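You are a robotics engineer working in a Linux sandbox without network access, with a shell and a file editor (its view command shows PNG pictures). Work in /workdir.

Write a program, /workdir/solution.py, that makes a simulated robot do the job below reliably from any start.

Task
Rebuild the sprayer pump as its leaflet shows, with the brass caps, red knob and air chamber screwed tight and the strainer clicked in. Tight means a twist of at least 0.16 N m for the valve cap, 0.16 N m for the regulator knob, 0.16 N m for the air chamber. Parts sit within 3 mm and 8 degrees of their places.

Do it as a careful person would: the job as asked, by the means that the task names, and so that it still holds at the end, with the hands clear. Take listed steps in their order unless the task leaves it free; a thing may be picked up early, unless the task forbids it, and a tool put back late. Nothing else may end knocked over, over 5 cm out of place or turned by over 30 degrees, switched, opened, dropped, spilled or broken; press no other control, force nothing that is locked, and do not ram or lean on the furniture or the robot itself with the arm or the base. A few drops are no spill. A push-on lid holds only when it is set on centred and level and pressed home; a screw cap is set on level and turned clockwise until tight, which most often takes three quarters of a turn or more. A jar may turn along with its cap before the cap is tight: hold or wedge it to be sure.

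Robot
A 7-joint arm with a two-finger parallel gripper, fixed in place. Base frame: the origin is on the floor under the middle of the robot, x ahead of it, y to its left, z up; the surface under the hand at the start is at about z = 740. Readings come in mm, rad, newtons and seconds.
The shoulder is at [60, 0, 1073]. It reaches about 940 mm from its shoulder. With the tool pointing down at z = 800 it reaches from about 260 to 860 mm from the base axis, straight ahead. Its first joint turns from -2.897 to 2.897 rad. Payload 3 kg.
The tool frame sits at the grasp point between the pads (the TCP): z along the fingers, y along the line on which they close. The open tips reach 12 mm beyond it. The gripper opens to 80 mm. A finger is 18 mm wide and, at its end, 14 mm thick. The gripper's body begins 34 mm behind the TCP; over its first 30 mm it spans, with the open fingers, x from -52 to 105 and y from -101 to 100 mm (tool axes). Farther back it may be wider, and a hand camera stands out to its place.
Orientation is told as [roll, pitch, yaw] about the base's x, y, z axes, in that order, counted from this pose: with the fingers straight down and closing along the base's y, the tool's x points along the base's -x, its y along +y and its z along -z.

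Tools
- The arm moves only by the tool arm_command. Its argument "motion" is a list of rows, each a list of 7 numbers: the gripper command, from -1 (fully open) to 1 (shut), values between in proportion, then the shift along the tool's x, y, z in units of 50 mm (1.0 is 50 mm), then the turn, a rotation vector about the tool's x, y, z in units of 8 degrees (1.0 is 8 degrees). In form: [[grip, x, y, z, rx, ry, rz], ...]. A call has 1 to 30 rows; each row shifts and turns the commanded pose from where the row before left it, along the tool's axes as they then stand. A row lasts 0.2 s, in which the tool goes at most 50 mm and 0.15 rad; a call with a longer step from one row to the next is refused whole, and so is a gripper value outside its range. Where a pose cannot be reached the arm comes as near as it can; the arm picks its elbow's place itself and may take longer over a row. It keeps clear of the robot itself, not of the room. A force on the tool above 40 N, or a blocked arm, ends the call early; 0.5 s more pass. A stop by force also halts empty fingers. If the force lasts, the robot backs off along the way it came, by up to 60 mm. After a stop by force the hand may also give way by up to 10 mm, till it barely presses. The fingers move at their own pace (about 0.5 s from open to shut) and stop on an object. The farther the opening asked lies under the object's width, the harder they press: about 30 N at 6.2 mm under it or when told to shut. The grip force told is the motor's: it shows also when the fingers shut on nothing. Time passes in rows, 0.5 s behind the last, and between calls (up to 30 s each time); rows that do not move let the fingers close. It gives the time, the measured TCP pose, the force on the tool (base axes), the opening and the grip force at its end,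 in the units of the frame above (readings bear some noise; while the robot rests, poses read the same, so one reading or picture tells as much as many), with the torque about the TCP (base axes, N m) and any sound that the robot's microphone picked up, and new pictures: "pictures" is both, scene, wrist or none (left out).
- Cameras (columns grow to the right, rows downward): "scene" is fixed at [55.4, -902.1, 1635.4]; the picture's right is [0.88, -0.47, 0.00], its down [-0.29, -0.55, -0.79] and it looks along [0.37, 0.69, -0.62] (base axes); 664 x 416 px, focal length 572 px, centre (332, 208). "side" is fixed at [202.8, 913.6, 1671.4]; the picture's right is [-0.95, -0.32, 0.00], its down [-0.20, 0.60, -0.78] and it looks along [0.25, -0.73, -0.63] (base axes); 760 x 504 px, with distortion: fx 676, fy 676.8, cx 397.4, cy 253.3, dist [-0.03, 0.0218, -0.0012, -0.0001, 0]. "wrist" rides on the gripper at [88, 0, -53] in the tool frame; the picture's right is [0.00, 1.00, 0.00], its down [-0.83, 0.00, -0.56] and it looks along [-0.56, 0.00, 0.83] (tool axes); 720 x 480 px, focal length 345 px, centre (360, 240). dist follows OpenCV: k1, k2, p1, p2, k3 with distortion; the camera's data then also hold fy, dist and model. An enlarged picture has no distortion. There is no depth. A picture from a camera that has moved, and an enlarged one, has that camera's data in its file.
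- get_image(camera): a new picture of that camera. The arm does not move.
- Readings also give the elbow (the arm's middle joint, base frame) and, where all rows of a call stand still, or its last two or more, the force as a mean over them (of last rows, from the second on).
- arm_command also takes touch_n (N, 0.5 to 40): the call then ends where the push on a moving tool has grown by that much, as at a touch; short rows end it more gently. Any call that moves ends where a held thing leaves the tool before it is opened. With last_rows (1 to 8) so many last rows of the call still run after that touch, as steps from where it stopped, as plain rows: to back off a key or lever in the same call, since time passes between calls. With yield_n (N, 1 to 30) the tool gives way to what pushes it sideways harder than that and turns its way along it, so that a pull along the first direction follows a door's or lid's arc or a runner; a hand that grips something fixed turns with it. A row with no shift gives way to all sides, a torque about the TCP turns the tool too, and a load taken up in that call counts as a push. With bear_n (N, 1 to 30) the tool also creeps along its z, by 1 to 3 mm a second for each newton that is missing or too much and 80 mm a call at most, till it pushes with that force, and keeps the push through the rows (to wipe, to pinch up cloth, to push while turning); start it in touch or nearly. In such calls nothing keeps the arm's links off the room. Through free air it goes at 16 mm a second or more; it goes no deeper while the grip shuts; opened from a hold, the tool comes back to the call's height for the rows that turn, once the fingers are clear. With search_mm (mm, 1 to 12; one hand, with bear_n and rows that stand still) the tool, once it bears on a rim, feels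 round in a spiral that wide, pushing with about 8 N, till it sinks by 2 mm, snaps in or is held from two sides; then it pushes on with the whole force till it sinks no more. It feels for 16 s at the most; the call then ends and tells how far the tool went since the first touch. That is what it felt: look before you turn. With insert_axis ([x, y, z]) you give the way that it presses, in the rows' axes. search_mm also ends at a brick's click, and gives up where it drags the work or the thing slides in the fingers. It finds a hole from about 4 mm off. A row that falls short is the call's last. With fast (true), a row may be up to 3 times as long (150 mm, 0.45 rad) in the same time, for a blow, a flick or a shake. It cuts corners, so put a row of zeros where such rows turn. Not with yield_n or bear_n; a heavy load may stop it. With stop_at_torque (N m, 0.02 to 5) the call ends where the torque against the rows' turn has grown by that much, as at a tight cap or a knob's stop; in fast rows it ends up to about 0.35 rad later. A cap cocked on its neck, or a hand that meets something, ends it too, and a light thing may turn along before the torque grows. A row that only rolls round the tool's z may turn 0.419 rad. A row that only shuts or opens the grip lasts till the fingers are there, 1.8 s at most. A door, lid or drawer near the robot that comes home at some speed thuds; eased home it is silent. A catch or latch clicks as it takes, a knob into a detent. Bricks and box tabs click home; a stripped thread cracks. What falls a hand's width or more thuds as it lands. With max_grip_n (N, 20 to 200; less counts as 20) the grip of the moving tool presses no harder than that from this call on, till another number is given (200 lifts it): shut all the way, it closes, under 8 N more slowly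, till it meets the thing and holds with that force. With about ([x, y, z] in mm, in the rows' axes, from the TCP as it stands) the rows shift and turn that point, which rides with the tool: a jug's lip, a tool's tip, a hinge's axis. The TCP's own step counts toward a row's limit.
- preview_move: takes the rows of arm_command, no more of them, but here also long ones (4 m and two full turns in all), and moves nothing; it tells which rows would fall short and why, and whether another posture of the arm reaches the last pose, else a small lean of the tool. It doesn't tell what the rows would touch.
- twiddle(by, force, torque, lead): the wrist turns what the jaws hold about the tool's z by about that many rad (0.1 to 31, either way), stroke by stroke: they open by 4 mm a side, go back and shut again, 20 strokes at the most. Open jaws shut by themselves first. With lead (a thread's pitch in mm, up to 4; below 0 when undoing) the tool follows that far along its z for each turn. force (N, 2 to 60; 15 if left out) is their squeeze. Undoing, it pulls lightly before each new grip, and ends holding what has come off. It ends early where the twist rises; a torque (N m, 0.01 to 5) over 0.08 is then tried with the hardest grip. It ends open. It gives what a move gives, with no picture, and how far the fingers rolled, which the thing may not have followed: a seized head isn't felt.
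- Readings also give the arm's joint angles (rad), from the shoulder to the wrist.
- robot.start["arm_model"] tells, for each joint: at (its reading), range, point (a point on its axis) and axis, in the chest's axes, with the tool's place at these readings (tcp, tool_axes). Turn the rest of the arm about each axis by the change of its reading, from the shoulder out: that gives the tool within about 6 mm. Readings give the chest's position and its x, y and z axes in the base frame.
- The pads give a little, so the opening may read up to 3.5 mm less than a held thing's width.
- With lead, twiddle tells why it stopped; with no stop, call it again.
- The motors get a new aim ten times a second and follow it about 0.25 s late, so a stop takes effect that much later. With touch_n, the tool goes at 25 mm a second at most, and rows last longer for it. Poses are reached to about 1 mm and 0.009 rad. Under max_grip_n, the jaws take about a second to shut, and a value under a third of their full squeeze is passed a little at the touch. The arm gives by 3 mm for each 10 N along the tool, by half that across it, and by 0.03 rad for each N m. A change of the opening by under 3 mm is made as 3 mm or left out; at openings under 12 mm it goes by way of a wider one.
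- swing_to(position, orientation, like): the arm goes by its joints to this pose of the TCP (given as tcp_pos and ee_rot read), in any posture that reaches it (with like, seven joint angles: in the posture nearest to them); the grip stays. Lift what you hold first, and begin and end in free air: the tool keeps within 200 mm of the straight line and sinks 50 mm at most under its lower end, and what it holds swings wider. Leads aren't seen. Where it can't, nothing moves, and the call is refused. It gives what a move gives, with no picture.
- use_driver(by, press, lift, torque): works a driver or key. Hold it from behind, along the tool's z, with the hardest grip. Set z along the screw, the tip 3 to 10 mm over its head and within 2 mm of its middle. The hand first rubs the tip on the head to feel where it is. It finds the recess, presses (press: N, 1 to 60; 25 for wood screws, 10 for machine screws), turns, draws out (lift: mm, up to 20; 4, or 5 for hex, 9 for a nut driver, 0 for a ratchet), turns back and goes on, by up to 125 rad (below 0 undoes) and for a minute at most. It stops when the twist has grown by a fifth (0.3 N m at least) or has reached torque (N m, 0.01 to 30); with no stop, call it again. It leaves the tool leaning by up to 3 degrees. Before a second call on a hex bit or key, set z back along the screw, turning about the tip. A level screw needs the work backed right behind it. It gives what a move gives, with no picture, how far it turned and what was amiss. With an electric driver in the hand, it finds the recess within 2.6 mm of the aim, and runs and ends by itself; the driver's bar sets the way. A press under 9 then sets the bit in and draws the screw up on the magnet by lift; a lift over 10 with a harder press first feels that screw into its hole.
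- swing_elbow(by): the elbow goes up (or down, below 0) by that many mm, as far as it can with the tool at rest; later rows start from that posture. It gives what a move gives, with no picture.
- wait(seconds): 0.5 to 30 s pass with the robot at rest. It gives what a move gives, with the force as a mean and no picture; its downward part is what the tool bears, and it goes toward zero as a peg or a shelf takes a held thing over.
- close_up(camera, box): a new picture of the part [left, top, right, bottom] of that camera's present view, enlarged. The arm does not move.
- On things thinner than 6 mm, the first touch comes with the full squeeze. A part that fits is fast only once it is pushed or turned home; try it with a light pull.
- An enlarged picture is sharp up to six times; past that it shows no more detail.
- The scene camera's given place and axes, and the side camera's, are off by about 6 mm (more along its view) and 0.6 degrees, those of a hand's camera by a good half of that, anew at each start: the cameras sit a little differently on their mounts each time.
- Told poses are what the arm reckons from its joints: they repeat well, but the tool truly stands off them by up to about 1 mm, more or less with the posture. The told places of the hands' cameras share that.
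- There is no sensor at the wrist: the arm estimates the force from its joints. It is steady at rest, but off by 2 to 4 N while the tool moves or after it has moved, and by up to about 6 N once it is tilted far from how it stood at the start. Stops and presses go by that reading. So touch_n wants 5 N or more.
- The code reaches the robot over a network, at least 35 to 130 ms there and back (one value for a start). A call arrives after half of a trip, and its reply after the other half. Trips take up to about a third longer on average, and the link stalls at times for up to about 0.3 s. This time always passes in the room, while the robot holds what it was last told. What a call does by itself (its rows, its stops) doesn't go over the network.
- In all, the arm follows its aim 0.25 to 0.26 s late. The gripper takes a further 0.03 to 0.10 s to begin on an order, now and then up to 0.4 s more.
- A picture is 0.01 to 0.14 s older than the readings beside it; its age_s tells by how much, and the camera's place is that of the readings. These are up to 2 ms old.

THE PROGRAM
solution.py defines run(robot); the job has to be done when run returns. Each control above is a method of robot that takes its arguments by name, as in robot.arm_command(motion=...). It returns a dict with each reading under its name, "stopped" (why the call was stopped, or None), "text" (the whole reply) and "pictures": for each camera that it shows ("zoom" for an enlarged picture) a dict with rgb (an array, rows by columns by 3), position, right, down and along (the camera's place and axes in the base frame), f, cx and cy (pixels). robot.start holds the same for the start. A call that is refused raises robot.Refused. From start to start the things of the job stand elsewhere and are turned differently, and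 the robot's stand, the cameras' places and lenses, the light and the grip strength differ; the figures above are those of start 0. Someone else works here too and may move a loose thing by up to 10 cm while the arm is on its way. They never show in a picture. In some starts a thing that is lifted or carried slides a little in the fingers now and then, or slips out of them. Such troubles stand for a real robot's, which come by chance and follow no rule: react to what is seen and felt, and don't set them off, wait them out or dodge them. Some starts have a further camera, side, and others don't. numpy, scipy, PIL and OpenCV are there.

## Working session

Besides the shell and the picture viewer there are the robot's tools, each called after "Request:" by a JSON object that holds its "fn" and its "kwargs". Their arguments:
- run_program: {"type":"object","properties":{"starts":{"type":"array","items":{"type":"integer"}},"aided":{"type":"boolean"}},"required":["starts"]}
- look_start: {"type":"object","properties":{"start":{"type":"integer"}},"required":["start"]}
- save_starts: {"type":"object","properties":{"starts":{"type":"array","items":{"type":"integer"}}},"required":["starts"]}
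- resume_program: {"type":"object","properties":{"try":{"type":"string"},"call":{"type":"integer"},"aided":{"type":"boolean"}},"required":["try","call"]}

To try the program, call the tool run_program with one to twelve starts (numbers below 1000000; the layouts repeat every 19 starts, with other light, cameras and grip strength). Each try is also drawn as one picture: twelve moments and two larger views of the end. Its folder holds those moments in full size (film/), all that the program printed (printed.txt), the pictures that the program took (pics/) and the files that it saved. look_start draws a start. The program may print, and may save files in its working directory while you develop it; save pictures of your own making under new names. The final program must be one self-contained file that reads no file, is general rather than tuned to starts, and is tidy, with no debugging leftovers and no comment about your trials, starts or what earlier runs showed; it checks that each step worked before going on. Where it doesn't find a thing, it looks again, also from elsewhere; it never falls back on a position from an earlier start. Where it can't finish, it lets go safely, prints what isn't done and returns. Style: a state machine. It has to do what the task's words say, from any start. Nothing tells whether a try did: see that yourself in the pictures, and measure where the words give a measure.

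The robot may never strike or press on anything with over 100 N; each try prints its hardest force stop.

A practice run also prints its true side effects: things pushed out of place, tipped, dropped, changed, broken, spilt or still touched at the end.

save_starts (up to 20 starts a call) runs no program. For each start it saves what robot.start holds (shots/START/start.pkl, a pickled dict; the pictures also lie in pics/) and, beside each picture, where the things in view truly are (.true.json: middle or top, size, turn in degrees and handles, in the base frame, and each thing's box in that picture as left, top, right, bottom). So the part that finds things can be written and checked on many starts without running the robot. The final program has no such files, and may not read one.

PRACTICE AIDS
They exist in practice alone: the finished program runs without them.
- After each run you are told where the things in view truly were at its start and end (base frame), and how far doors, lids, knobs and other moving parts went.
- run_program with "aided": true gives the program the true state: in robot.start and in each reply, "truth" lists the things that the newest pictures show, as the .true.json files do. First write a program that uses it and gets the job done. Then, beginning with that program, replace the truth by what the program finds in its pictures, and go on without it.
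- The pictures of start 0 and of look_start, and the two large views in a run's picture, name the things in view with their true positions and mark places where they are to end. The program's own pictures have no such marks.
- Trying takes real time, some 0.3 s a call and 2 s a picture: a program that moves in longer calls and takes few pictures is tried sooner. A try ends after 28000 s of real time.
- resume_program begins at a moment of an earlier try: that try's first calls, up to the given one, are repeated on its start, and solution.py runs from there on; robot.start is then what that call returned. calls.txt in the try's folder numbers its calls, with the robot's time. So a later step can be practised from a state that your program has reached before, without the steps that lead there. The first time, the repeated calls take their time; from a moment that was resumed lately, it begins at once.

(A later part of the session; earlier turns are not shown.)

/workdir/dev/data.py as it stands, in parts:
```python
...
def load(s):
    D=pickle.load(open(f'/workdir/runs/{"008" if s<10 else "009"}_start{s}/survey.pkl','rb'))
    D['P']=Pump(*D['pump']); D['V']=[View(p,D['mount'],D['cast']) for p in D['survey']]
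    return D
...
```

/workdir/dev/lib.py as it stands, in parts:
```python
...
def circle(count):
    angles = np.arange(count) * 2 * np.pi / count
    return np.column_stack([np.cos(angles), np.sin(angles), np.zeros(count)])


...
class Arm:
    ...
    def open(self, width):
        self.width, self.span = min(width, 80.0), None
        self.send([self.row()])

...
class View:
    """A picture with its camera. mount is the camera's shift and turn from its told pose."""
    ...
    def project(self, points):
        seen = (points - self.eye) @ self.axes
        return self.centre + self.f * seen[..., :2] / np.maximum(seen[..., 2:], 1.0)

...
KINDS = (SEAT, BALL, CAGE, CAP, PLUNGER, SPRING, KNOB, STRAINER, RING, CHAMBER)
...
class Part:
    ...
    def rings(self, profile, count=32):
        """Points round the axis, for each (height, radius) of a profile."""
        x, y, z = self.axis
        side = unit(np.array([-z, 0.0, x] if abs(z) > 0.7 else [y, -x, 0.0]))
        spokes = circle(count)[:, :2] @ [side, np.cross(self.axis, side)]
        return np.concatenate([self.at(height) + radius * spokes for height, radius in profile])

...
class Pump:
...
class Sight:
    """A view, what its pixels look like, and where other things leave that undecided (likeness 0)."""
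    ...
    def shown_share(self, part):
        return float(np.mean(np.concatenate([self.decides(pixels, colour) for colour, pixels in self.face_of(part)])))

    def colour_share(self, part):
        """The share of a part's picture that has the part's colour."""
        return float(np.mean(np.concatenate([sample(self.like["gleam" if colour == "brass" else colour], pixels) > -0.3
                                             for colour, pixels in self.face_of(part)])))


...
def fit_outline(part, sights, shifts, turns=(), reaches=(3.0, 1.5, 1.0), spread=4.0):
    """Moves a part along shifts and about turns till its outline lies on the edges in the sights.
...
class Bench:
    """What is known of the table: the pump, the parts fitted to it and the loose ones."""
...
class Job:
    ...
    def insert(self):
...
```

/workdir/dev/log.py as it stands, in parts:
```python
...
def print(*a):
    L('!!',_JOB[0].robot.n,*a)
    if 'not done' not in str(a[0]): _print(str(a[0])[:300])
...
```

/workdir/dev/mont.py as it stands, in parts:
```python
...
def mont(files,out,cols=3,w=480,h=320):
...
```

```bash
cd /workdir && cat src/70_job.py; cat dev/log.py
```

```text
# ------------------------------------------------------------------------------------- the job

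VALVES = ("valve 1", "valve 2", "valve 3")
STEPS = ([(kind, port) for kind in (SEAT, BALL) for port in (*VALVES, "regulator")]
         + [(kind, port) for kind in (CAGE, CAP) for port in VALVES]
         + [(PLUNGER, "regulator"), (SPRING, "regulator"), (KNOB, "regulator"), (STRAINER, "inlet"),
            (RING, "chamber"), (CHAMBER, "chamber")])
# The height of each kind's foot over the table once it is fitted.
HOME = {SEAT: 22.2, BALL: 28.3, CAGE: 31.2, CAP: 35.0, PLUNGER: 43.8, SPRING: 54.3, KNOB: 42.0, STRAINER: 26.3,
        RING: 36.0, CHAMBER: 39.0}
# The height of the foot at which the hand stops, for the kinds that are then turned, pressed or dropped home.
SET_ON = {CAP: 40.0, KNOB: 48.0, CHAMBER: 44.3, STRAINER: 27.3, RING: 43.0}
SCREWED = (CAP, KNOB, CHAMBER)
# What a sunken part shows from above once it is home: circles that have or lack a colour.
# Each is (colour, least likeness, height, radius, whether it has the colour).
MARKS = {SEAT: (("blue", 0.0, 9.0, 7.5, True), ("blue", 0.0, 9.0, 9.5, True), ("blue", 0.0, 9.0, 3.0, False)),
         BALL: (("steel", 0.0, 16.0, 2.5, True), ("black", 0.0, 16.0, 2.0, False)),
         RING: (("black", -0.95, 3.5, 18.0, True), ("black", 0.0, 11.0, 13.0, False))}
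SEATED = 2.0            # a held part that stays higher than this over its place has met something
RING_GRIP = 38.8        # the opening that holds the ring and leaves it round
LEAD = 2.0              # the pitch of the threads
TWIST = 0.3             # N m; what the threads are tightened to
LEAST_TWIST = 0.2       # N m; what they must then be felt to bear
PATIENCE = 8            # setbacks in one step before the job is given up
# Camera places (pump's frame), yaws and pitches.
PORT_VIEWS = (((-70.0, 0.0, 200.0), 0.0, 0.0), ((20.0, -75.0, 240.0), 1.5, 0.5), ((-10.0, 0.0, 290.0), 0.0, 0.3),
              ((20.0, 75.0, 240.0), -1.5, 0.5))
TABLE_VIEWS = ([((-5.0, y, 330.0), 0.0, 0.0) for y in (300.0, 20.0, -270.0)]
               + [((-200.0, y, 380.0), 0.0, 0.38) for y in (-270.0, 20.0, 300.0)])
FURTHER_VIEWS = ([((x, y, 260.0), 1.57, 0.45) for x, y in ((-120.0, 330.0), (60.0, 330.0), (60.0, 130.0), (-120.0, 130.0))]
                 + [((x, y, 260.0), 1.57, 0.45) for x, y in ((-120.0, -90.0), (60.0, -90.0), (60.0, -330.0), (-120.0, -330.0))]
                 + [((-280.0, y, 300.0), 0.0, 0.45) for y in (-400.0, -130.0, 150.0)])


class State(Enum):
    FIND_PUMP = auto()      # locates the pump and calibrates the hand camera on its ports
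    SURVEY = auto()         # looks the table over for the loose parts
    CHOOSE = auto()         # picks out the part to take next
    EXAMINE = auto()        # measures it from close by
    PICK = auto()           # takes it
    PUT_DOWN = auto()       # stands it up, or puts it where it is easier to get at
    INSERT = auto()         # brings it to its port
    SCREW = auto()          # turns it tight
    PRESS = auto()          # pushes it till it clicks
    CHECK = auto()          # makes sure that it is home
    TAKE_OFF = auto()       # takes it off again if it is not
    RECOVER = auto()        # gets the hand clear after a setback
    LEAVE = auto()          # lets go and goes up
    END = auto()


class Job:
    """The state machine: each state is a method that gives the next state."""

    def __init__(self, robot):
        self.robot, self.arm, self.kinematics = robot, Arm(robot), Kinematics(robot.start)
        self.mount, self.cast = np.zeros(6), View(robot.start["pictures"]["wrist"]).colour_cast()
        self.bench = self.planner = None
        self.calibrated = self.surveyed = False
        self.todo, self.setbacks = list(STEPS), 0
        self.part = self.grasp = None       # the part in question and how it is taken
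        self.in_the_way = False             # whether it is only moved to get at another one
        self.held = None                    # the same part in the tool's frame, while it is in the hand
        self.fast = False                   # whether it has been felt to be tight, or heard to click
        self.lost_at = None                 # where to look first for a part that has gone

    def run(self):
        state = State.FIND_PUMP
        while state is not State.END:
            try:
                state = getattr(self, state.name.lower())()
            except (Trouble, self.robot.Refused) as trouble:
                print(f"{state.name.lower()}: {trouble}")
                self.arm.take_stock()
                self.setbacks += 1
                state = State.END if state is State.LEAVE else State.RECOVER
            if self.setbacks > PATIENCE and state not in (State.LEAVE, State.END):
                state = State.LEAVE
        for kind, port in self.todo:
            print(f"not done: the {kind.name} at the {port} port")

    # ---- looking and moving

    def picture(self):
        return View(self.robot.get_image(camera="wrist")["pictures"]["wrist"], self.mount, self.cast)

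    def zoom(self, points, margin=0.0):
        """An enlarged picture of some points and what lies within a margin round them."""
        eye = self.arm.pos + self.arm.axes @ (CAMERA_AT + CAMERA_AXES @ self.mount[:3])
        seen = (points - eye) @ self.arm.axes @ CAMERA_AXES
        wide = self.robot.start["pictures"]["wrist"]
        pixels = (wide["cx"], wide["cy"]) + wide["f"] * seen[:, :2] / seen[:, 2:]
        pad, size = wide["f"] * margin / seen[:, 2].mean(), np.array(np.shape(wide["rgb"])[1::-1])
        low = np.clip(pixels.min(axis=0) - pad, 0, size - 40)
        high = np.clip(pixels.max(axis=0) + pad, low + 40, size)
        reply = self.robot.close_up(camera="wrist", box=[int(v) for v in (*low, *high)])
        return View(reply["pictures"]["zoom"], self.mount, self.cast)

    def sight_of(self, part, margin):
        return self.bench.sight(self.zoom(part.points(), margin), self.arm.opening)

    def travel(self, goal, opening=None, rest=2):
        """Goes to a pose over everything in the way."""
        arm = self.arm
        poses = self.planner.route(arm.aim, goal, max(arm.opening, opening or 0.0), self.held)
        if poses is None:
            raise Trouble("there is no free way")
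        step = 45.0 if self.held is None else 30.0
        if poses[0][2] > arm.aim[2] + 1.0:
            arm.follow(poses[0], step=20.0)
        arm.width = arm.width if opening is None else opening
        if poses[-1][2] > goal[2] + 1.0:
            arm.follow(*poses, step=step, rest=1)
            arm.follow(goal, step=15.0, rest=rest)
        else:
            arm.follow(*poses, goal, step=step, rest=rest)

    def look_at(self, spot, height, yaw=None):
        """Takes the camera over a spot, and there lets the arm regain its usual posture."""
        arm = self.arm
        yaw = bearing(spot) + np.clip(arm.aim[3] - bearing(spot), -1.6, 3.2) if yaw is None else yaw
        self.travel(self.planner.look_pose(spot, yaw, 60.0, height), 60.0)
        posture = self.kinematics.solve(arm.aim)
        if posture is not None and abs(posture - arm.joints).max() > 0.35:
            arm.anchor(posture)

    def hover(self, eye, yaw, pitch):
        """Takes the camera to a place high over the table, drawn in as far as the reach demands."""
        pump = self.bench.pump
        pose = camera_pose(pump.place(eye), pump.heading + yaw, pitch)
        for _ in range(20):
            if self.kinematics.solve(pose + (*level(bearing(pose)) * 15.0, 0.0, 0.0)) is not None:
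                break
            pose[:3] -= 10.0 * level(bearing(pose))
        self.travel(pose, 80.0)

    def carried(self):
        """The held part, in the base frame."""
        return in_room(self.held, self.arm.pos, self.arm.axes)

    def holds(self):
        """Whether the part is still in the fingers. The ring is held too lightly for them to tell."""
        if self.held is not None and self.held.kind is RING:
            return self.sight_of(self.carried(), 8.0).colour_share(self.carried()) > 0.5
        return self.held is not None and self.arm.holding()

    def release(self, width):
        """Lets the held part go and rises clear of it."""
        arm, top = self.arm, self.carried().points()[:, 2].max()
        arm.open(width)
        self.held = None
        arm.rise(max(top + TIP + 8.0 - arm.pos[2], 8.0))

    def fitted_part(self):
        """The part of the present step, where it is to end."""
        kind, port = self.todo[0]
        return Part.resting(kind, self.bench.pump.rim(port), UP, self.bench.pump.origin[2] + HOME[kind])

    # ---- finding things

    def find_pump(self):
        arm = self.arm
        arm.rise(max(1080.0 - arm.aim[2], 1.0), step=30.0)
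        arm.anchor()
        views = [View(self.robot.start["pictures"][camera]) for camera in ("wrist", "scene")]
        if self.setbacks:
            side = (0.0, 0.5, -0.5)[self.setbacks % 3]
            arm.follow(make_pose(at_height(level(side) * 520.0, 1120.0), side), rest=2)
            views = [self.picture(), View(self.robot.get_image(camera="scene")["pictures"]["scene"])]
        _, pump = max(map(spot_pump, views), key=lambda found: found[0])
        if pump is None:
            raise Trouble("the pump is not in sight")
        self.bench = Bench(pump)
        self.planner, views = Planner(self.kinematics, self.bench), []
        for eye, yaw, pitch in PORT_VIEWS:
            self.hover(eye, yaw, pitch)
            views.append(self.zoom(pump.place(corners((-65.0, -105.0, 20.0), (65.0, 105.0, 55.0)))))
        pump, mount, agree = calibrate(views, pump)
        if agree < 0.7:
            raise Trouble("the pump's ports are not where they seemed")
        self.bench.pump, self.mount, self.calibrated, self.setbacks = pump, mount, True, 0
        return State.SURVEY

    def survey(self):
        """Looks where a part was lost, then over the table, then from other sides, till no part is missing."""
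        bench, places = self.bench, TABLE_VIEWS + FURTHER_VIEWS
        if not self.surveyed:
            views = []
            for place in TABLE_VIEWS:
                self.hover(*place)
                views.append(self.picture())
            bench.leaflet = Leaflet.find([Sight(view, 80.0) for view in views[:3]], bench.pump)
            for view in views:
                bench.update(bench.sight(view, 80.0))
            self.surveyed, places = True, FURTHER_VIEWS
        if self.lost_at is not None:
            spot, self.lost_at = at_height(self.lost_at, bench.pump.origin[2]), None
            self.look_at(spot, 280.0)
            bench.update(bench.sight(self.picture(), 60.0))
        for place in places:
            if not bench.missing():
                break
            self.hover(*place)
            bench.update(bench.sight(self.picture(), 80.0))
        return State.CHOOSE

    def choose(self):
        """Takes on the easiest part of the kind that is due, or else something that is in its way."""
        if not self.todo:
            return State.LEAVE
        kind, _ = self.todo[0]
        stock = self.bench.stock(kind)
        if not stock:
            self.bench.refuted = []
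            self.setbacks += 2
            raise Trouble(f"no {kind.name} is in sight")
        options = [(grasp, part) for part in stock if (grasp := self.planner.grasp(part))]
        self.in_the_way = not options
        if not options:
            blockers = [blocker for part in stock for blocker in self.planner.blockers(part)]
            options = [(grasp, part) for part in blockers if (grasp := self.planner.grasp(part, shift_only=True))]
        if not options:
            self.grasp, self.part = None, stock[0]
            self.setbacks += 1
            print(f"no {kind.name} seems within reach")
            return State.EXAMINE
        self.grasp, self.part = max(options, key=lambda o: (o[0].purpose is Purpose.FIT, o[0].merit + o[1].trust))
        return State.EXAMINE

    def examine(self):
        """Looks at the chosen part and its neighbours from close by, and plans the grasp anew."""
        bench, guess, yaw = self.bench, self.part, self.grasp and self.grasp.pose[3]
        self.look_at(guess.centre, 180.0, yaw)
        bench.update(bench.sight(self.picture(), self.arm.opening))
        found = find_parts(self.sight_of(guess, 22.0), bench.floor_at)
        found = [part for part in found if part.match > 0.4 and overlap(part, guess)]
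        bench.swap([part for part in bench.loose if overlap(part, guess)])
        if not found:
            print(f"the {guess.kind.name} is not where it was")
            bench.refuted.append(guess)
            self.lost_at = guess.centre if guess.kind in bench.missing() else None
            self.setbacks += 0.5
            return State.SURVEY
        self.part = replace(found[0], trust=found[0].match * 1.5)
        bench.swap([], [self.part])
        if self.part.kind is not guess.kind:
            self.setbacks += 0.5
            return State.SURVEY
        self.grasp = self.planner.grasp(self.part, yaw, self.in_the_way)
        return State.PICK if self.grasp else State.CHOOSE

    # ---- handling a part

    def pick(self):
        part = self.part
        self.come_over()
        sight = self.sight_of(part, 12.0)
        self.note("pre", sight)
        if has_moved(part, sight):
            print(f"the {part.kind.name} has been moved")
            self.setbacks += 0.5
            return State.EXAMINE
        self.straddle()
        self.lift()
        return State.INSERT if self.grasp.purpose is Purpose.FIT else State.PUT_DOWN

    def come_over(self):
        """Brings the open fingers just over the part."""
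        grasp = self.grasp
        clear = self.bench.terrain(4.0).shortfall(placed(hand_points(grasp.opening), grasp.pose))
        above = max(clear, self.part.points()[:, 2].max() - grasp.pose[2] + TIP + 6.0)
        self.travel(raised(grasp.pose, above), grasp.opening)

    def straddle(self):
        if self.arm.lower(self.grasp.pose[2] + 2.0, 9.0, 5.0):
            raise Trouble("the fingers have met something")
        self.arm.rise(-2.0, rest=1)
        self.arm.settle(self.grasp.pose[:3], 0.4)

    def lift(self):
        arm, part = self.arm, self.part
        if part.kind is RING:
            arm.nip(RING_GRIP)
        elif not arm.close(self.grasp.span):
            raise Trouble(f"the fingers hold no {part.kind.name}")
        self.held = in_hand(part, arm.pos, arm.axes)
        self.held.centre[1] = 0.0
        self.bench.swap([part])
        arm.rise(12.0, step=6.0)
        if not self.holds():
            raise Trouble(f"the {part.kind.name} has stayed behind")

    def put_down(self):
        arm = self.arm
        pose = self.planner.put_down(self.held, self.grasp.purpose, arm.aim)
        self.travel(raised(pose, 10.0))
        self.note("down")
        arm.lower(pose[2] - 0.5, 6.0, 1.5)
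        part = self.carried()
        axis = UP if self.grasp.purpose is Purpose.STAND else part.axis
        self.release(self.grasp.opening + 2.0)
        self.bench.swap([], [replace(Part.resting(part.kind, part.centre, axis, self.bench.pump.origin[2]), trust=1.0)])
        self.setbacks += 0.5
        return State.CHOOSE

    def insert(self):
        arm, bench, (kind, port) = self.arm, self.bench, self.todo[0]
        rim, floor, reach = bench.pump.rim(port), bench.pump.origin[2], self.held.at(0.0)[2]
        entry = max([rim[2]] + [part.at(part.kind.height)[2] for part in bench.fitted if apart(part.centre, rim) < 10.0])
        foot = floor + SET_ON.get(kind, HOME[kind])
        if kind in (SEAT, BALL, CAGE):
            foot = max(foot, rim[2] + TIP - reach)              # the fingertips come to rest on the rim
        pose = self.planner.stance(self.held, at_height(rim, foot), self.grasp.span, arm.aim[3])
        self.travel(raised(pose, entry - foot + 13.0), rest=1)
        self.note("over")
        if not self.holds():
            raise Trouble(f"the {kind.name} is no longer in the fingers")
        pose, arm.heard = self.spoil(pose), ""
        if not arm.lower(pose[2] + entry - foot + 2.0, 9.0, 4.0):
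            arm.follow(arm.aim, rest=1)
            arm.settle(raised(pose, entry - foot + 1.5)[:3], 0.25)
        high = arm.land(pose[2] - (0.0 if kind is RING else 2.0)) - pose[2]
        self.note(f"in high {high:.1f}")
        if high > SEATED:
            arm.feel_for_hole(8.0, 5.0)
            high = arm.land(pose[2] - 2.0) - pose[2]
            self.note(f"felt high {high:.1f} off {(arm.pos - pose[:3])[:2].round(1)}")
            if high > SEATED:
                raise Trouble(f"the {kind.name} does not go in")
        if kind is STRAINER:
            return State.PRESS
        arm.ease_off()
        if kind in SCREWED:
            return State.SCREW
        self.release(self.grasp.span + 6.0)
        return State.CHECK

    def screw(self):
        arm, part = self.arm, self.carried()
        self.held, arm.span, tight = None, None, False
        for _ in range(3):
            stopped = arm.twiddle(by=31.0, force=20.0, torque=TWIST, lead=LEAD)
            self.note("twiddle")
            if stopped:
                tight = arm.feel_twist(LEAST_TWIST)
                self.note(f"tight {tight}")
                arm.open(self.grasp.span + 8.0)
                if tight or "torque asked for" not in stopped:
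                    break
        arm.open(self.grasp.span + 8.0)
        arm.rise(part.at(part.kind.height)[2] + TIP + 10.0 - arm.pos[2])
        arm.aim[4] = 0.0
        arm.anchor()
        self.fast = tight
        return State.CHECK

    def press(self):
        arm, start = self.arm, self.arm.aim.copy()
        while "snap" not in arm.heard and arm.force[2] < 31.0 and arm.aim[2] > start[2] - 20.0:
            arm.rise(-1.5, rest=2)
        self.note(f"pressed {arm.heard}")
        arm.ease_off()
        self.fast = "snap" in arm.heard
        if not self.fast:
            raise Trouble("the strainer has not clicked")
        self.release(self.grasp.span + 6.0)
        return State.CHECK

    def check(self):
        part = self.fitted_part()
        high = self.look_into_port(part) if part.kind in MARKS else self.feel_for_top(part)
        if abs(high) < 2.3 and (self.fast or part.kind not in (*SCREWED, STRAINER)):
            self.bench.fitted.append(part)
            self.todo.pop(0)
            self.setbacks, self.fast = 0, False
            return State.CHOOSE
        self.setbacks += 1
        if high <= -2.3:
            print(f"the {part.kind.name} is not at its port")
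            self.lost_at = part.centre
            return State.SURVEY
        print(f"the {part.kind.name} is not home")
        self.part = replace(part, centre=part.centre + UP * high)
        return State.LEAVE if part.kind in (SEAT, BALL) else State.TAKE_OFF

    def look_into_port(self, part):
        """By how much a sunken part seems too high: 0 if it is home, far below that if it is not there."""
        rim = self.bench.pump.rim(self.todo[0][1])
        for height in (140.0, 190.0):
            self.look_at(part.at(part.kind.height), height)
            self.check_view = self.zoom(part.points(), 30.0)
            shares = mark_shares(part, self.check_view)
            self.note(f"check {np.round(shares, 2)}")
            if min(shares) > 0.6:
                return 0.0
        return rim[2] - part.bottom if shares[0] > 0.25 else -np.inf

    def feel_for_top(self, part):
        """By how much the top of a part that stands out of its port is too high."""
        arm, top = self.arm, part.at(part.kind.height)
        arm.width = 0.0
        arm.follow(make_pose(at_height(top, arm.aim[2]), arm.aim[3]), rest=3)
        high = arm.land(top[2] + TIP - 5.0, 6.0) - TIP - top[2]
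        self.note(f"touch {high:.1f}")
        arm.rise(15.0)
        arm.anchor()
        return high

    def take_off(self):
        """Takes a part that is not home off its port again."""
        arm, part = self.arm, self.part
        self.bench.swap([], [part])
        self.grasp = self.planner.grasp(part)
        if self.grasp is None:
            return State.LEAVE
        self.grasp.purpose = Purpose.SHIFT
        self.come_over()
        self.straddle()
        if part.kind in SCREWED:
            for _ in range(2):
                if arm.twiddle(by=-31.0, force=30.0, lead=-LEAD):
                    break
            part.centre[2] += arm.pos[2] - self.grasp.pose[2]
        self.lift()
        arm.rise(25.0)
        arm.aim[4] = 0.0
        arm.anchor()
        return State.PUT_DOWN

    # ---- setbacks and the end

    def recover(self):
        arm = self.arm
        if not self.calibrated:
            return State.FIND_PUMP
        if self.holds():
            arm.rise(25.0)
            arm.anchor()
            self.grasp.purpose = Purpose.STAND if self.grasp.purpose is Purpose.STAND else Purpose.SHIFT
            return State.PUT_DOWN
        self.lost_at, self.held = None if self.held is None else arm.pos, None
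        at_port = self.lost_at is not None and apart(self.lost_at, self.fitted_part().centre) < 25.0
        arm.open(max(arm.opening + 6.0, 25.0))
        arm.rise(max(self.bench.pump.origin[2] + 130.0 - arm.pos[2], 10.0), step=15.0)
        arm.anchor(self.kinematics.solve(arm.aim))
        return State.CHECK if at_port else State.SURVEY

    def leave(self):
        arm = self.arm
        if self.holds():
            arm.lower(TABLE_Z + TIP, 6.0, 3.0)
        arm.open(arm.opening + 12.0)
        arm.rise(max(TABLE_Z + 200.0 - arm.pos[2], 10.0), step=20.0)
        return State.END

    def note(self, *what):
        pass

    def spoil(self, pose):
        return pose


def has_moved(part, sight):
    """Whether a sight shows that a part is no longer where it was measured."""
    if sight.shown_share(part) < 0.4:
        return False
    seen, agree = fit_resting(part, [sight])
    shifted = apart(seen.centre, part.centre) > 2.0 or seen.axis @ part.axis < 0.99
    return sight.colour_share(part) < 0.6 or (agree > 0.5 and shifted)


def mark_shares(part, view):
    """For each mark of a part that is home, how much of it a view shows."""
    like = likeness(view)
    return [float(np.mean((sample(like[colour], view.project(part.rings([(height, radius)]))) > least) == wanted))
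            for colour, least, height, radius, wanted in MARKS[part.kind]]


def run(robot):
    Job(robot).run()

# ---- dev hooks
import pickle, traceback, zlib
_LOG=open('log.txt','w'); _TR=open('trace.txt','w'); _REC=[]
def L(*a): _LOG.write(' '.join(str(x) for x in a).replace(', ',',')+'\n'); _LOG.flush()
_print=print
def print(*a):
    L('!!',_JOB[0].robot.n,*a)
    if 'not done' not in str(a[0]): _print(str(a[0])[:300])
def R(x,n=1): return np.round(np.asarray(x,float),n).tolist()
KNOWN=('text','pictures','truth','stopped','joint angles','joints allow a turn about the tool\'s z of','elbow','chest position','chest axes','time_s','tcp_pos','ee_rot','wrist_force','ft_torque','opening','gripper_force','mean force','stops so far','strokes')
class Spy:
    def __init__(s,r): s.r=r; s.start=r.start; s.Refused=r.Refused; s.n=0; s.truth=[]
    def __getattr__(s,name):
        def call(**k):
            rep=getattr(s.r,name)(**k); s.n+=1
            if rep.get('pictures'): s.truth=rep.get('truth') or []
            if 'tcp_pos' in rep:
                _TR.write(f"{s.n} {rep['time_s']} {name} {[a for a in k if a!='motion']} {rep['tcp_pos']} {rep['ee_rot']} o{rep['opening']} g{rep['gripper_force']} F{rep['wrist_force']} T{rep['ft_torque']} j{R(rep['joint angles'],2)}\n".replace(', ',',')); _TR.flush()
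                ex={a:b for a,b in rep.items() if a not in KNOWN and not a.startswith('stopped in')}
                st=rep.get('stopped'); st=None if st and 'as much as was asked' in st else st
                if st or ex: L(f'  #{s.n} {name}',str(st)[:110],str(ex)[:260])
            return rep
        return call
def _near(job,kind,c):
    T=[t for t in job.robot.truth if t['name']==kind.name]
    t=min(T,key=lambda t:np.linalg.norm(np.array(t['centre'])-c)) if T else None
    return t if t and np.linalg.norm(np.array(t['centre'])-c)<40 else None
def _keep(self,what,p,v,t=None,**more):
    arm=self.arm; _REC.append(dict(what=what,n=self.robot.n,kind=p.kind.name,pic=v.picture,mount=self.mount,cast=self.cast,pos=arm.pos,axes=arm.axes,opening=arm.opening,centre=p.centre,axis=p.axis,truth=t,**more))
def _note(self,what,sight=None):
    arm=self.arm; s=f'{what} z{arm.pos[2]:.1f} o{arm.opening} F{R(arm.force,0)}'
    if what=='pre':
        p=self.part; q,ag=fit_resting(p,[sight]); t=_near(self,q.kind,q.centre)
        s=f'pre {self.grasp.purpose.name} at{R(p.centre,0)} m{p.match:.2f} y{self.grasp.pose[3]-bearing(arm.pos):.1f} p{self.grasp.pose[4]:.1f} fit{R((q.centre-p.centre)[:2])} {ag:.2f} sh{sight.shown_share(p):.2f} co{sight.colour_share(p):.2f} truth{t and R(np.array(t["centre"])-p.centre)}'
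        _keep(self,what,p,sight.view,t)
    if what in ('over','down'):
        p=self.carried(); S=self.sight_of(p,8.0); t=_near(self,p.kind,p.centre)
        q,ag=fit_outline(p,[S],arm.axes.T[[0,2]],spread=1.0)
        s=f'{what} o{arm.opening} fit{R(((q.centre-p.centre)@arm.axes)[[0,2]])} {ag:.2f} sh{S.shown_share(p):.2f} co{S.colour_share(p):.2f} truth{t and (R((np.array(t["centre"])-p.centre)@arm.axes),t["tilt"])}'
        _keep(self,what,p,S.view,t)
    if what.startswith('check'):
        p=self.fitted_part(); t=_near(self,p.kind,p.centre); s=f'{what} truth{t and (R(np.array(t["centre"])-p.centre),t["tilt"])}'
        _keep(self,'check',p,self.check_view,t)
    if what.startswith('tight'): s+=f' twist {arm.twist:.2f}'
    L(f'{arm.reply["time_s"]:.0f}s #{self.robot.n}',(self.part.kind.name.split()[-1] if self.part else ''),s)
Job.note=_note
_JOB=[None]
def setup(job): pass
def run(robot):
    job=_JOB[0]=Job(Spy(robot)); job.seed=zlib.crc32(np.asarray(robot.start['pictures']['wrist']['rgb']).tobytes()); setup(job)
    try: job.run()
    except Exception: L(traceback.format_exc()); _print(traceback.format_exc()[-400:])
    L('END',len(job.todo))
    pickle.dump(dict(rec=_REC,pump=job.bench and (job.bench.pump.origin,job.bench.pump.heading),leaflet=job.bench and (job.bench.leaflet.foot,job.bench.leaflet.turn)),open('rec.pkl','wb'))
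```

```bash
cd /workdir && ls; ls start0/pics; ls runs | tail -30; cat dev/recs.py dev/mont.py dev/ed.py; cat /tmp/x2.py; nproc; free -g
```

```text
build.sh
dev
pics
runs
shots
solution.py
src
start0
000_scene.json
000_scene.png
000_side.json
000_side.png
000_wrist.json
000_wrist.png
009_start18
010_start0
010_start1
011_start0
012_start0
013_start0
013_start1
014_start0
015_start1
015_start2
015_start6
016_start0
016_start1
016_start2
017_start10
017_start11
017_start12
017_start13
017_start2
017_start3
017_start4
017_start5
017_start6
017_start7
017_start8
017_start9
018_start0
018_start1
018_start2
018_start6
import sys,pickle,cv2,numpy as np; sys.path.insert(0,'/workdir/dev')
from mont import mont
# recs.py out expr runs...
ims=[]
for d in sys.argv[3:]:
    for r in pickle.load(open(f'/workdir/runs/{d}/rec.pkl','rb'))['rec']:
        k=r['kind'].split()[-1]; w=r['what']
        if eval(sys.argv[2]):
            im=cv2.resize(np.ascontiguousarray(r['pic']['rgb'][...,::-1]),(330,220),interpolation=cv2.INTER_AREA); cv2.putText(im,f"{d[-3:]} {r['n']} {w} {k}",(4,14),0,0.5,(255,255,255),1); ims.append(im)
mont(ims,sys.argv[1],4,330,220)
import sys,cv2,numpy as np
def mont(files,out,cols=3,w=480,h=320):
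    ims=[]
    for f in files:
        im=cv2.imread(f) if isinstance(f,str) else f
        im=cv2.resize(im,(w,h),interpolation=cv2.INTER_AREA)
        if isinstance(f,str): cv2.putText(im,f.split('/')[-1][:-4],(4,14),0,0.5,(255,255,255),1)
        ims.append(im)
    while len(ims)%cols: ims.append(ims[0]*0)
    cv2.imwrite(out,np.vstack([np.hstack(ims[i:i+cols]) for i in range(0,len(ims),cols)]))
if __name__=='__main__':
    mont(sys.argv[4:],sys.argv[1],int(sys.argv[2]),int(sys.argv[3]),int(sys.argv[3])*2//3)
def sub(f,a,b):
    f='/workdir/'+f; s=open(f).read(); assert s.count(a)==1,(f,a,s.count(a)); open(f,'w').write(s.replace(a,b))

def setup(job):
    job.todo=[(RING,'chamber')]
    def pick():
        arm=job.arm; part=job.part; rng=np.random.default_rng(job.seed); pump=job.bench.pump
        t=float(rng.choice([0.6,1.2,1.8])); yaw=pump.heading+float(rng.choice([0.,0.7])); y=tool_axes(yaw)[:,1]
        job.grasp=Grasp(Purpose.FIT,make_pose(part.at(t+TIP)+y*16.5,yaw),6.,0.,20.)
        job.come_over(); S=job.sight_of(part,12.); _keep(job,'pre',part,S.view); job.straddle()
        arm.width=0.; arm.send([arm.row()]*3); L('t',t,'z',arm.pos[2],'o',arm.opening,arm.reply['gripper_force'],R(arm.force))
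        job.held=in_hand(part,arm.pos,arm.axes); job.bench.swap([part])
        def look(w):
            p=job.carried(); S=job.sight_of(p,8.); tt=[q for q in job.robot.truth if q['name']==RING.name]; q,ag=fit_outline(p,[S],arm.axes.T,spread=2.0)
            L(w,'o',arm.opening,arm.reply['gripper_force'],'held',R(job.held.centre),'fit',R((q.centre-p.centre)@arm.axes),f'{ag:.2f}',tt and (R((np.array(tt[0]['centre'])-p.centre)@arm.axes),tt[0]['size'],tt[0]['tilt'])); _keep(job,w,p,S.view); return q,ag
        arm.rise(20.,step=6.,rest=1); look('up')
        rim=pump.rim('chamber'); yaw=pump.heading; goal=make_pose(rim-tool_axes(yaw)@job.held.at(0.),yaw); goal[2]=rim[2]+TIP
        job.travel(raised(goal,15.),rest=2); q,ag=look('over')
        if ag>0.4: goal[:2]-=(q.centre-job.carried().centre)[:2]
        arm.follow(raised(goal,3.),step=4.,rest=1); arm.settle(raised(goal,2.5)[:3],0.25); h=arm.land(goal[2]+0.3); L('land',h-goal[2],R(arm.force)); look('on')
        arm.open(16.); job.held=None; arm.rise(20.,rest=1)
        job.look_into_port(job.fitted_part()); job.todo=[]; return State.LEAVE
    job.pick=pick
2
               total        used        free      shared  buff/cache   available
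Mem:               3           0           3           0           0           3
Swap:              0           0           0
```

View /workdir/start0/pics/000_wrist.png

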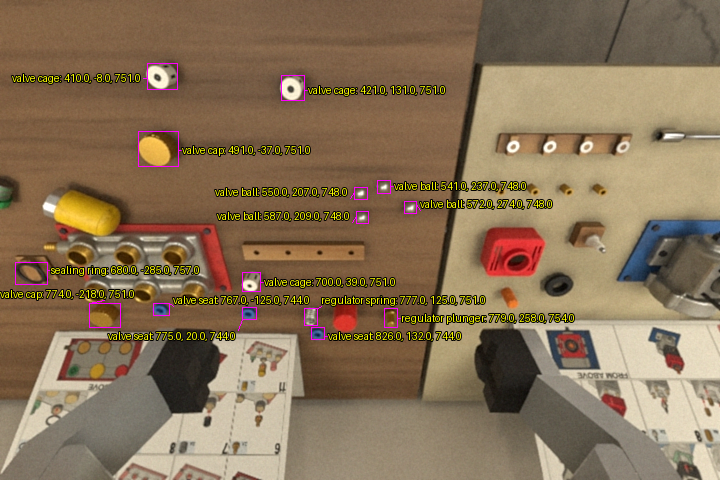

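```bash
cd /workdir && cat > /tmp/s2.py <<'E'
import sys,pickle,glob,numpy as np; sys.path.insert(0,'/workdir/dev')
from lib import *
np.set_printoptions(precision=2,suppress=True,linewidth=150)
for d in sorted(glob.glob('runs/017_*')):
    D=pickle.load(open(d+'/rec.pkl','rb'))
    out={'pre':[],'over':[],'check':[]}
    for r in D['rec']:
        if r['what'] in out and r['truth'] and r['kind'] in('valve seat','valve ball','valve cage'):
            e=np.array(r['truth']['centre'])-r['centre']
            if np.abs(e).max()<3: out[r['what']].append(np.r_[e,e@r['axes']])
    print(d[5:],*[f"{k} n{len(v)} m{np.mean(v,0)[:3]} s{np.std(v,0)[:3]}" for k,v in out.items() if v])
E
python3 /tmp/s2.py; grep -h " in high\| felt" runs/017_*/log.txt | grep -v "ball" | awk '{print $3,$4,$5,$6}' | sort | awk '{k=$1" "$2; a[k]=a[k]" "$4} END{for(k in a)print k,a[k]}' | cut -c1-330
```

```text
017_start10 pre n19 m[-0.44 -0.05 -0.6 ] s[0.17 0.15 0.  ] over n2 m[-0.54  0.3  -0.35] s[0.22 0.31 0.45] check n2 m[-0.16 -0.21 -0.8 ] s[0.05 0.   0.  ]
017_start11 pre n5 m[0.37 0.09 0.2 ] s[0.35 0.64 0.  ] over n4 m[0.7  0.32 0.18] s[0.27 0.33 0.27] check n2 m[ 0.33 -0.53  0.  ] s[0.23 0.   0.  ]
017_start12 pre n11 m[-0.07 -0.08  0.24] s[0.32 0.5  0.22] over n11 m[ 0.04 -0.11  0.62] s[0.31 0.4  0.29] check n8 m[-0.1  -0.13 -0.04] s[0.  0.  0.2]
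017_start13 pre n22 m[ 1.28  0.95 -0.42] s[0.5  0.27 0.19] over n5 m[ 0.97  0.83 -0.33] s[0.34 0.24 0.46] check n4 m[ 0.72  1.21 -0.93] s[0.49 0.31 0.17]
017_start2 pre n11 m[ 0.72 -0.23 -0.95] s[0.26 0.38 0.22] over n11 m[ 0.56  0.19 -0.82] s[0.42 0.19 0.58] check n7 m[ 0.37  0.2  -1.2 ] s[0.35 0.01 0.2 ]
017_start3 pre n14 m[-0.09  0.57  0.36] s[0.32 0.37 0.22] over n11 m[0.03 0.51 0.74] s[0.42 0.24 0.37] check n8 m[-0.1   0.68  0.08] s[0.04 0.02 0.2 ]
017_start4 pre n3 m[-0.16  0.1  -0.78] s[0.17 0.21 0.  ] over n3 m[-0.23  0.28 -0.01] s[0.18 0.47 0.05] check n2 m[-0.36  0.23 -0.98] s[0. 0. 0.]
017_start5 pre n12 m[-0.14 -0.2   0.06] s[0.33 0.37 0.21] over n11 m[ 0.01 -0.1   0.15] s[0.41 0.27 0.4 ] check n8 m[-0.19 -0.07 -0.23] s[0.02 0.01 0.2 ]
017_start6 pre n8 m[-0.58  0.61 -0.25] s[0.49 0.64 0.25] over n7 m[-0.31  1.36 -0.03] s[0.44 0.36 0.4 ] check n8 m[-0.25  0.94 -0.55] s[0.16 0.08 0.19]
017_start7 pre n5 m[ 0.37 -0.24 -0.79] s[0.36 0.34 0.  ] over n4 m[ 0.06 -0.1  -0.19] s[0.17 0.29 0.39] check n3 m[ 0.42 -0.05 -0.99] s[0.26 0.38 0.  ]
017_start8 pre n12 m[-0.58  0.16 -1.27] s[0.18 0.29 0.22] over n11 m[-0.3   0.87 -1.12] s[0.25 0.32 0.27] check n8 m[-0.33  0.61 -1.53] s[0.  0.  0.2]
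017_start9 pre n11 m[-0.01 -0.4   0.06] s[0.3  0.39 0.22] over n11 m[-0.   -0.08  0.28] s[0.36 0.25 0.3 ] check n9 m[-0.03 -0.37 -0.24] s[0.02 0.42 0.2 ]
cap in  -0.0 -0.0 -0.0 -0.0 -0.1 -0.1 -0.2 -0.2 -0.2 -0.4 0.0 0.0 0.0 0.1 0.1 0.2 12.5 12.8 12.9 12.9 13.0 13.1 13.1
strainer felt  -0.1 0.1
plunger in  -0.2 -0.3 -0.3 -0.3
strainer in  -0.0 -0.2 -0.3 0.0 17.2 19.8
ring in  0.1 0.1
cap felt  10.7 10.8 11.6 11.9 12.5 12.5 12.5
cage in  -0.2 -0.3 -0.5 -0.6 0.3 0.3 0.4 0.5 0.6 0.6 0.6 0.7 0.7 0.9 0.9 1.1 11.7 14.2
seat in  -0.0 -0.2 -0.5 -0.5 -0.6 0.0 0.0 0.0 0.2 0.2 0.2 0.2 0.3 0.3 0.3 0.3 0.3 0.4 0.4 0.4 0.4 0.4 0.4 0.4 0.5 0.5 0.6 0.6 0.7 0.7 0.7 0.7 0.7 0.7 0.8 0.8 0.8 0.8 0.8 0.9 0.9 1.0 1.2 1.7 2.3
seat felt  1.1
knob in  -0.0 -0.1 -0.3 1.6
cage felt  0.2 0.8
spring in  -0.7 -0.8 -1.0 -1.0
chamber in  0.0 0.5
```

```bash
cd /workdir && cat /tmp/s1.py; python3 /tmp/s1.py | cut -c1-200 | head -40
```

```text
import re,glob,sys,ast
for f in sorted(glob.glob('/workdir/runs/017_*/log.txt')):
    n=0; out=[]
    for l in open(f):
        m=re.search(r'#(\d+) (\w+) (over|down) o\S+ fit(\S+) (\S+) .*truth(.*)',l)
        if 'slipped' in l or 'no longer' in l or 'stayed' in l: out.append(l.strip()[:50])
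        if m:
            n+=1; fit=ast.literal_eval(m[4]); t=ast.literal_eval(m[6])
            if max(map(abs,fit))>1.0 or (t and (max(map(abs,t[0]))>1.6 or (t[1]>2 and m[2]!='ball'))): out.append(f'{m[1]} {m[2]} {m[3]} {fit} {m[5]} {t}')
    print(f.split('/')[-2],n,out)
017_start10 2 []
017_start11 5 []
017_start12 24 ['!! 710 pick: the sealing ring has stayed behind', '737 ring over [-0.0, -0.0] 0.00 ([0.0, 0.1, 8.4], 1)', '!! 738 insert: the sealing ring is no longer in th']
017_start13 5 []
017_start2 21 ['170 ball over [0.0, 0.0] 0.00 ([-0.9, 0.0, 2.3], 1)', '!! 679 insert: the sealing ring is no longer in th']
017_start3 16 []
017_start4 3 []
017_start5 26 ['547 spring down [0.5, 1.1] 0.41 ([0.0, 0.3, -0.6], 0)']
017_start6 8 ['129 seat over [-0.3, -0.3] 0.95 ([-0.1, 1.7, -0.7], 0)', '275 ball over [0.0, 0.0] 0.00 ([-0.5, 2.0, -0.1], 3)']
017_start7 5 []
017_start8 26 ['!! 44 insert: the part has slipped out of the fing', '!! 442 insert: the part has slipped out of the fin', '623 cap down [-0.4, -1.5] 0.98 None', '655 cap down [-0.4, -1.5] 0.98 None']
017_start9 24 []
```

```bash
cd /workdir && cat > /tmp/s3.py <<'E'
import sys,pickle,glob,numpy as np; sys.path.insert(0,'/workdir/dev')
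from lib import *
import collections
np.set_printoptions(precision=2,suppress=True,linewidth=170)
K={k.name:k for k in KINDS}; out=collections.defaultdict(list)
for d in sorted(glob.glob('runs/017_*')):
    D=pickle.load(open(d+'/rec.pkl','rb')); B=Bench(Pump(*D['pump']))
    for r in D['rec']:
        if r['what']=='over':
            p=Part(K[r['kind']],r['centre'],r['axis']); S=Sight(View(r['pic'],r['mount'],r['cast']),r['opening'])
            q,ag=fit_outline(p,[S],r['axes'].T[[0]],spread=3.0)
            out[r['kind']].append((((q.centre-p.centre)@r['axes'])[0],ag,S.colour_share(p),S.shown_share(p)))
for k,v in out.items():
    v=np.array(v); print(k,len(v),'dx',np.percentile(v[:,0],[0,10,50,90,100]),'ag',np.percentile(v[:,1],[0,10,50]),'co',np.percentile(v[:,2],[0,10,50]),'sh',np.median(v[:,3]))
E
python3 /tmp/s3.py
cat > /tmp/s4.py <<'E'
import sys,pickle,glob,numpy as np,cv2; sys.path.insert(0,'/workdir/dev')
from lib import *
from mont import mont
K={k.name:k for k in KINDS}; ims=[]
for d in ['runs/017_start9','runs/017_start12','runs/017_start2']:
    D=pickle.load(open(d+'/rec.pkl','rb'))
    for r in D['rec']:
        if r['kind']=='strainer' and r['what'] in('pre','over') and r['axis'][2]>0.9:
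            p=Part(K[r['kind']],r['centre'],r['axis']); v=View(r['pic'],r['mount'],r['cast']); im=np.ascontiguousarray(r['pic']['rgb'][...,::-1])
            for u in v.project(p.rings([(0,10.7),(19.3,14.9),(29.5,14.9),(50.3,6.5)],40)): cv2.circle(im,tuple(np.round(u).astype(int)),1,(0,0,255),-1)
            c=np.zeros((720,720,3),np.uint8); h,w=im.shape[:2]; s=720/max(h,w); im=cv2.resize(im,None,fx=s,fy=s); c[:im.shape[0],:im.shape[1]]=im[:720,:720]; ims.append(c)
mont(ims[:6],'/tmp/m.png',3,440,440)
E
python3 /tmp/s4.py
```

```text
valve seat 45 dx [-1.03 -0.62  0.13  0.51  1.08] ag [0.83 0.89 1.  ] co [0.96 0.98 1.  ] sh 0.9166666666666666
valve ball 28 dx [-2.17 -1.9  -0.74  1.    2.11] ag [0.21 0.28 0.38] co [0.6  0.62 0.71] sh 0.9743589743589743
valve cage 18 dx [-0.84 -0.27  0.14  0.43  0.54] ag [0.49 0.52 0.6 ] co [0.54 0.72 0.96] sh 0.9166666666666666
valve cap 23 dx [-1.01 -0.78 -0.06  0.56  0.84] ag [0.65 0.75 0.88] co [0.94 0.94 1.  ] sh 0.9375
regulator plunger 4 dx [-4.64 -3.26  0.5   1.17  1.22] ag [0.36 0.38 0.53] co [0.88 0.88 0.89] sh 0.8072916666666667
regulator spring 4 dx [-1.51 -1.48 -1.19 -0.47 -0.25] ag [0.33 0.35 0.41] co [0.75 0.78 0.84] sh 0.8958333333333334
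regulator knob 4 dx [-0.1   0.03  0.43  0.71  0.8 ] ag [0.73 0.81 0.99] co [1. 1. 1.] sh 0.9166666666666666
strainer 6 dx [-4.31 -3.48 -1.21 -0.72 -0.49] ag [0.24 0.41 0.7 ] co [0.79 0.83 0.88] sh 0.8333333333333334
sealing ring 4 dx [-0.92 -0.91 -0.26  2.81  3.86] ag [0.03 0.03 0.51] co [0.12 0.17 0.56] sh 0.8958333333333334
air chamber 2 dx [-0.08 -0.05  0.05  0.16  0.18] ag [0.5  0.51 0.56] co [0.59 0.61 0.69] sh 0.8541666666666667
```

View /tmp/m.png

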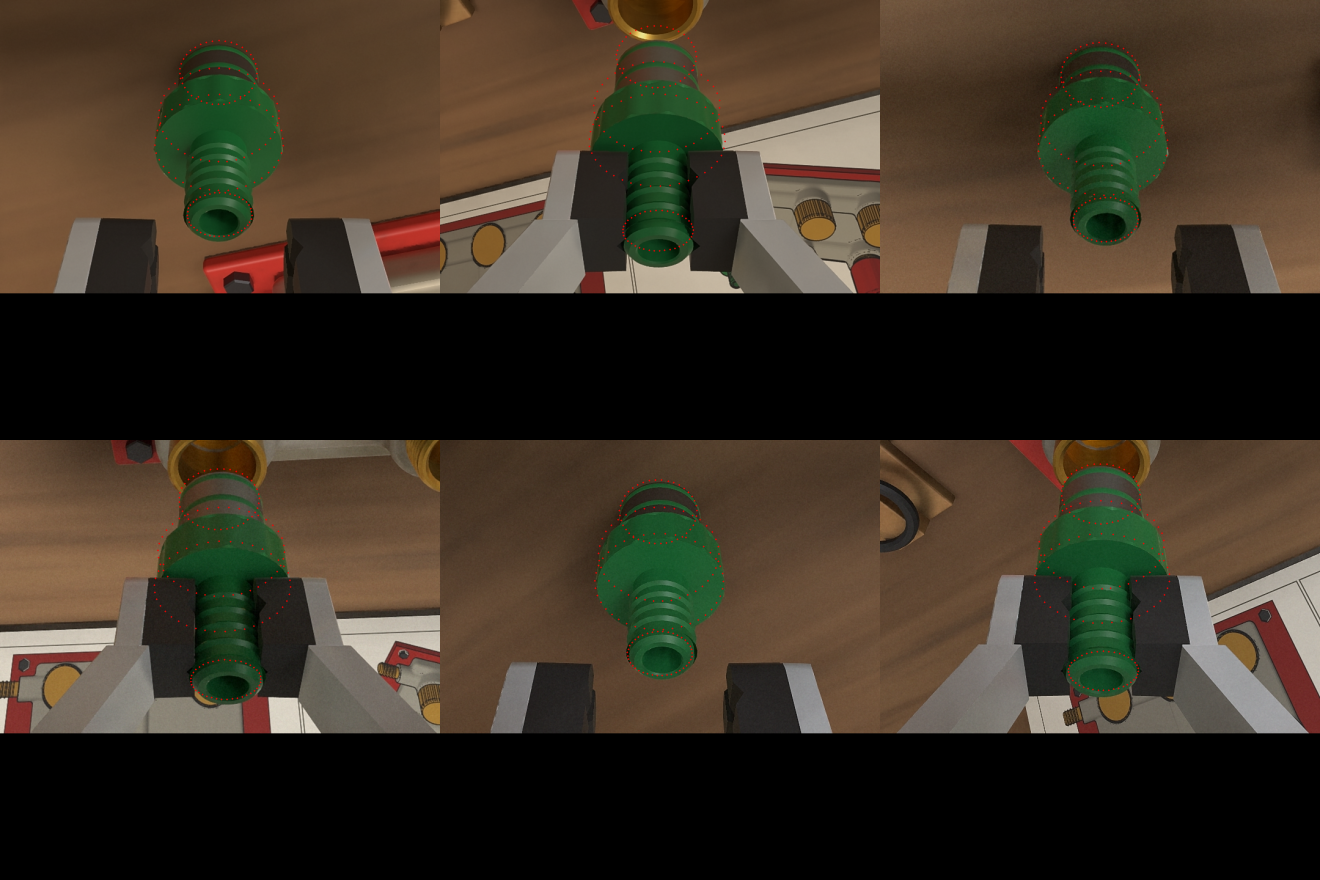

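```bash
cd /workdir && cat > /tmp/s4.py <<'E'
import sys,pickle,glob,numpy as np,cv2; sys.path.insert(0,'/workdir/dev')
from lib import *
from mont import mont
K={k.name:k for k in KINDS}; ims=[]
for d in ['runs/017_start9','runs/017_start12','runs/017_start2']:
    D=pickle.load(open(d+'/rec.pkl','rb'))
    for r in D['rec']:
        if r['kind']=='strainer' and r['what'] in('pre',):
            p=Part(K[r['kind']],r['centre'],r['axis']); v=View(r['pic'],r['mount'],r['cast']); im=np.ascontiguousarray(r['pic']['rgb'][...,::-1])
            im=np.clip(im*1.6,0,255).astype(np.uint8)
            print(d,r['n'],r['centre'].round(1),r['axis'].round(2))
            P=v.project(p.rings([(0,10.7),(21,14.9),(31,14.9),(52,5.5)],40))
            for u in P: cv2.circle(im,tuple(np.round(u).astype(int)),1,(0,0,255),-1)
            c=P.mean(0).astype(int); im=cv2.getRectSubPix(im,(440,440),tuple(map(float,c))); ims.append(im)
mont(ims[:6],'/tmp/m.png',3,440,440)
E
python3 /tmp/s4.py
```

```text
runs/017_start9 614 [ 563.  -194.9  755.3] [-0.24  0.95  0.2 ]
runs/017_start9 636 [ 530.5 -191.4  755.3] [0.47 0.86 0.2 ]
runs/017_start9 655 [ 528.1 -192.1  764.9] [0. 0. 1.]
runs/017_start12 642 [ 692.1 -205.1  755.1] [-0.36  0.91  0.2 ]
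runs/017_start12 660 [ 654.9 -167.3  764.7] [0. 0. 1.]
runs/017_start2 614 [ 427.7 -361.2  756.3] [0.74 0.65 0.2 ]
runs/017_start2 632 [ 428.8 -366.1  765.9] [0. 0. 1.]
```

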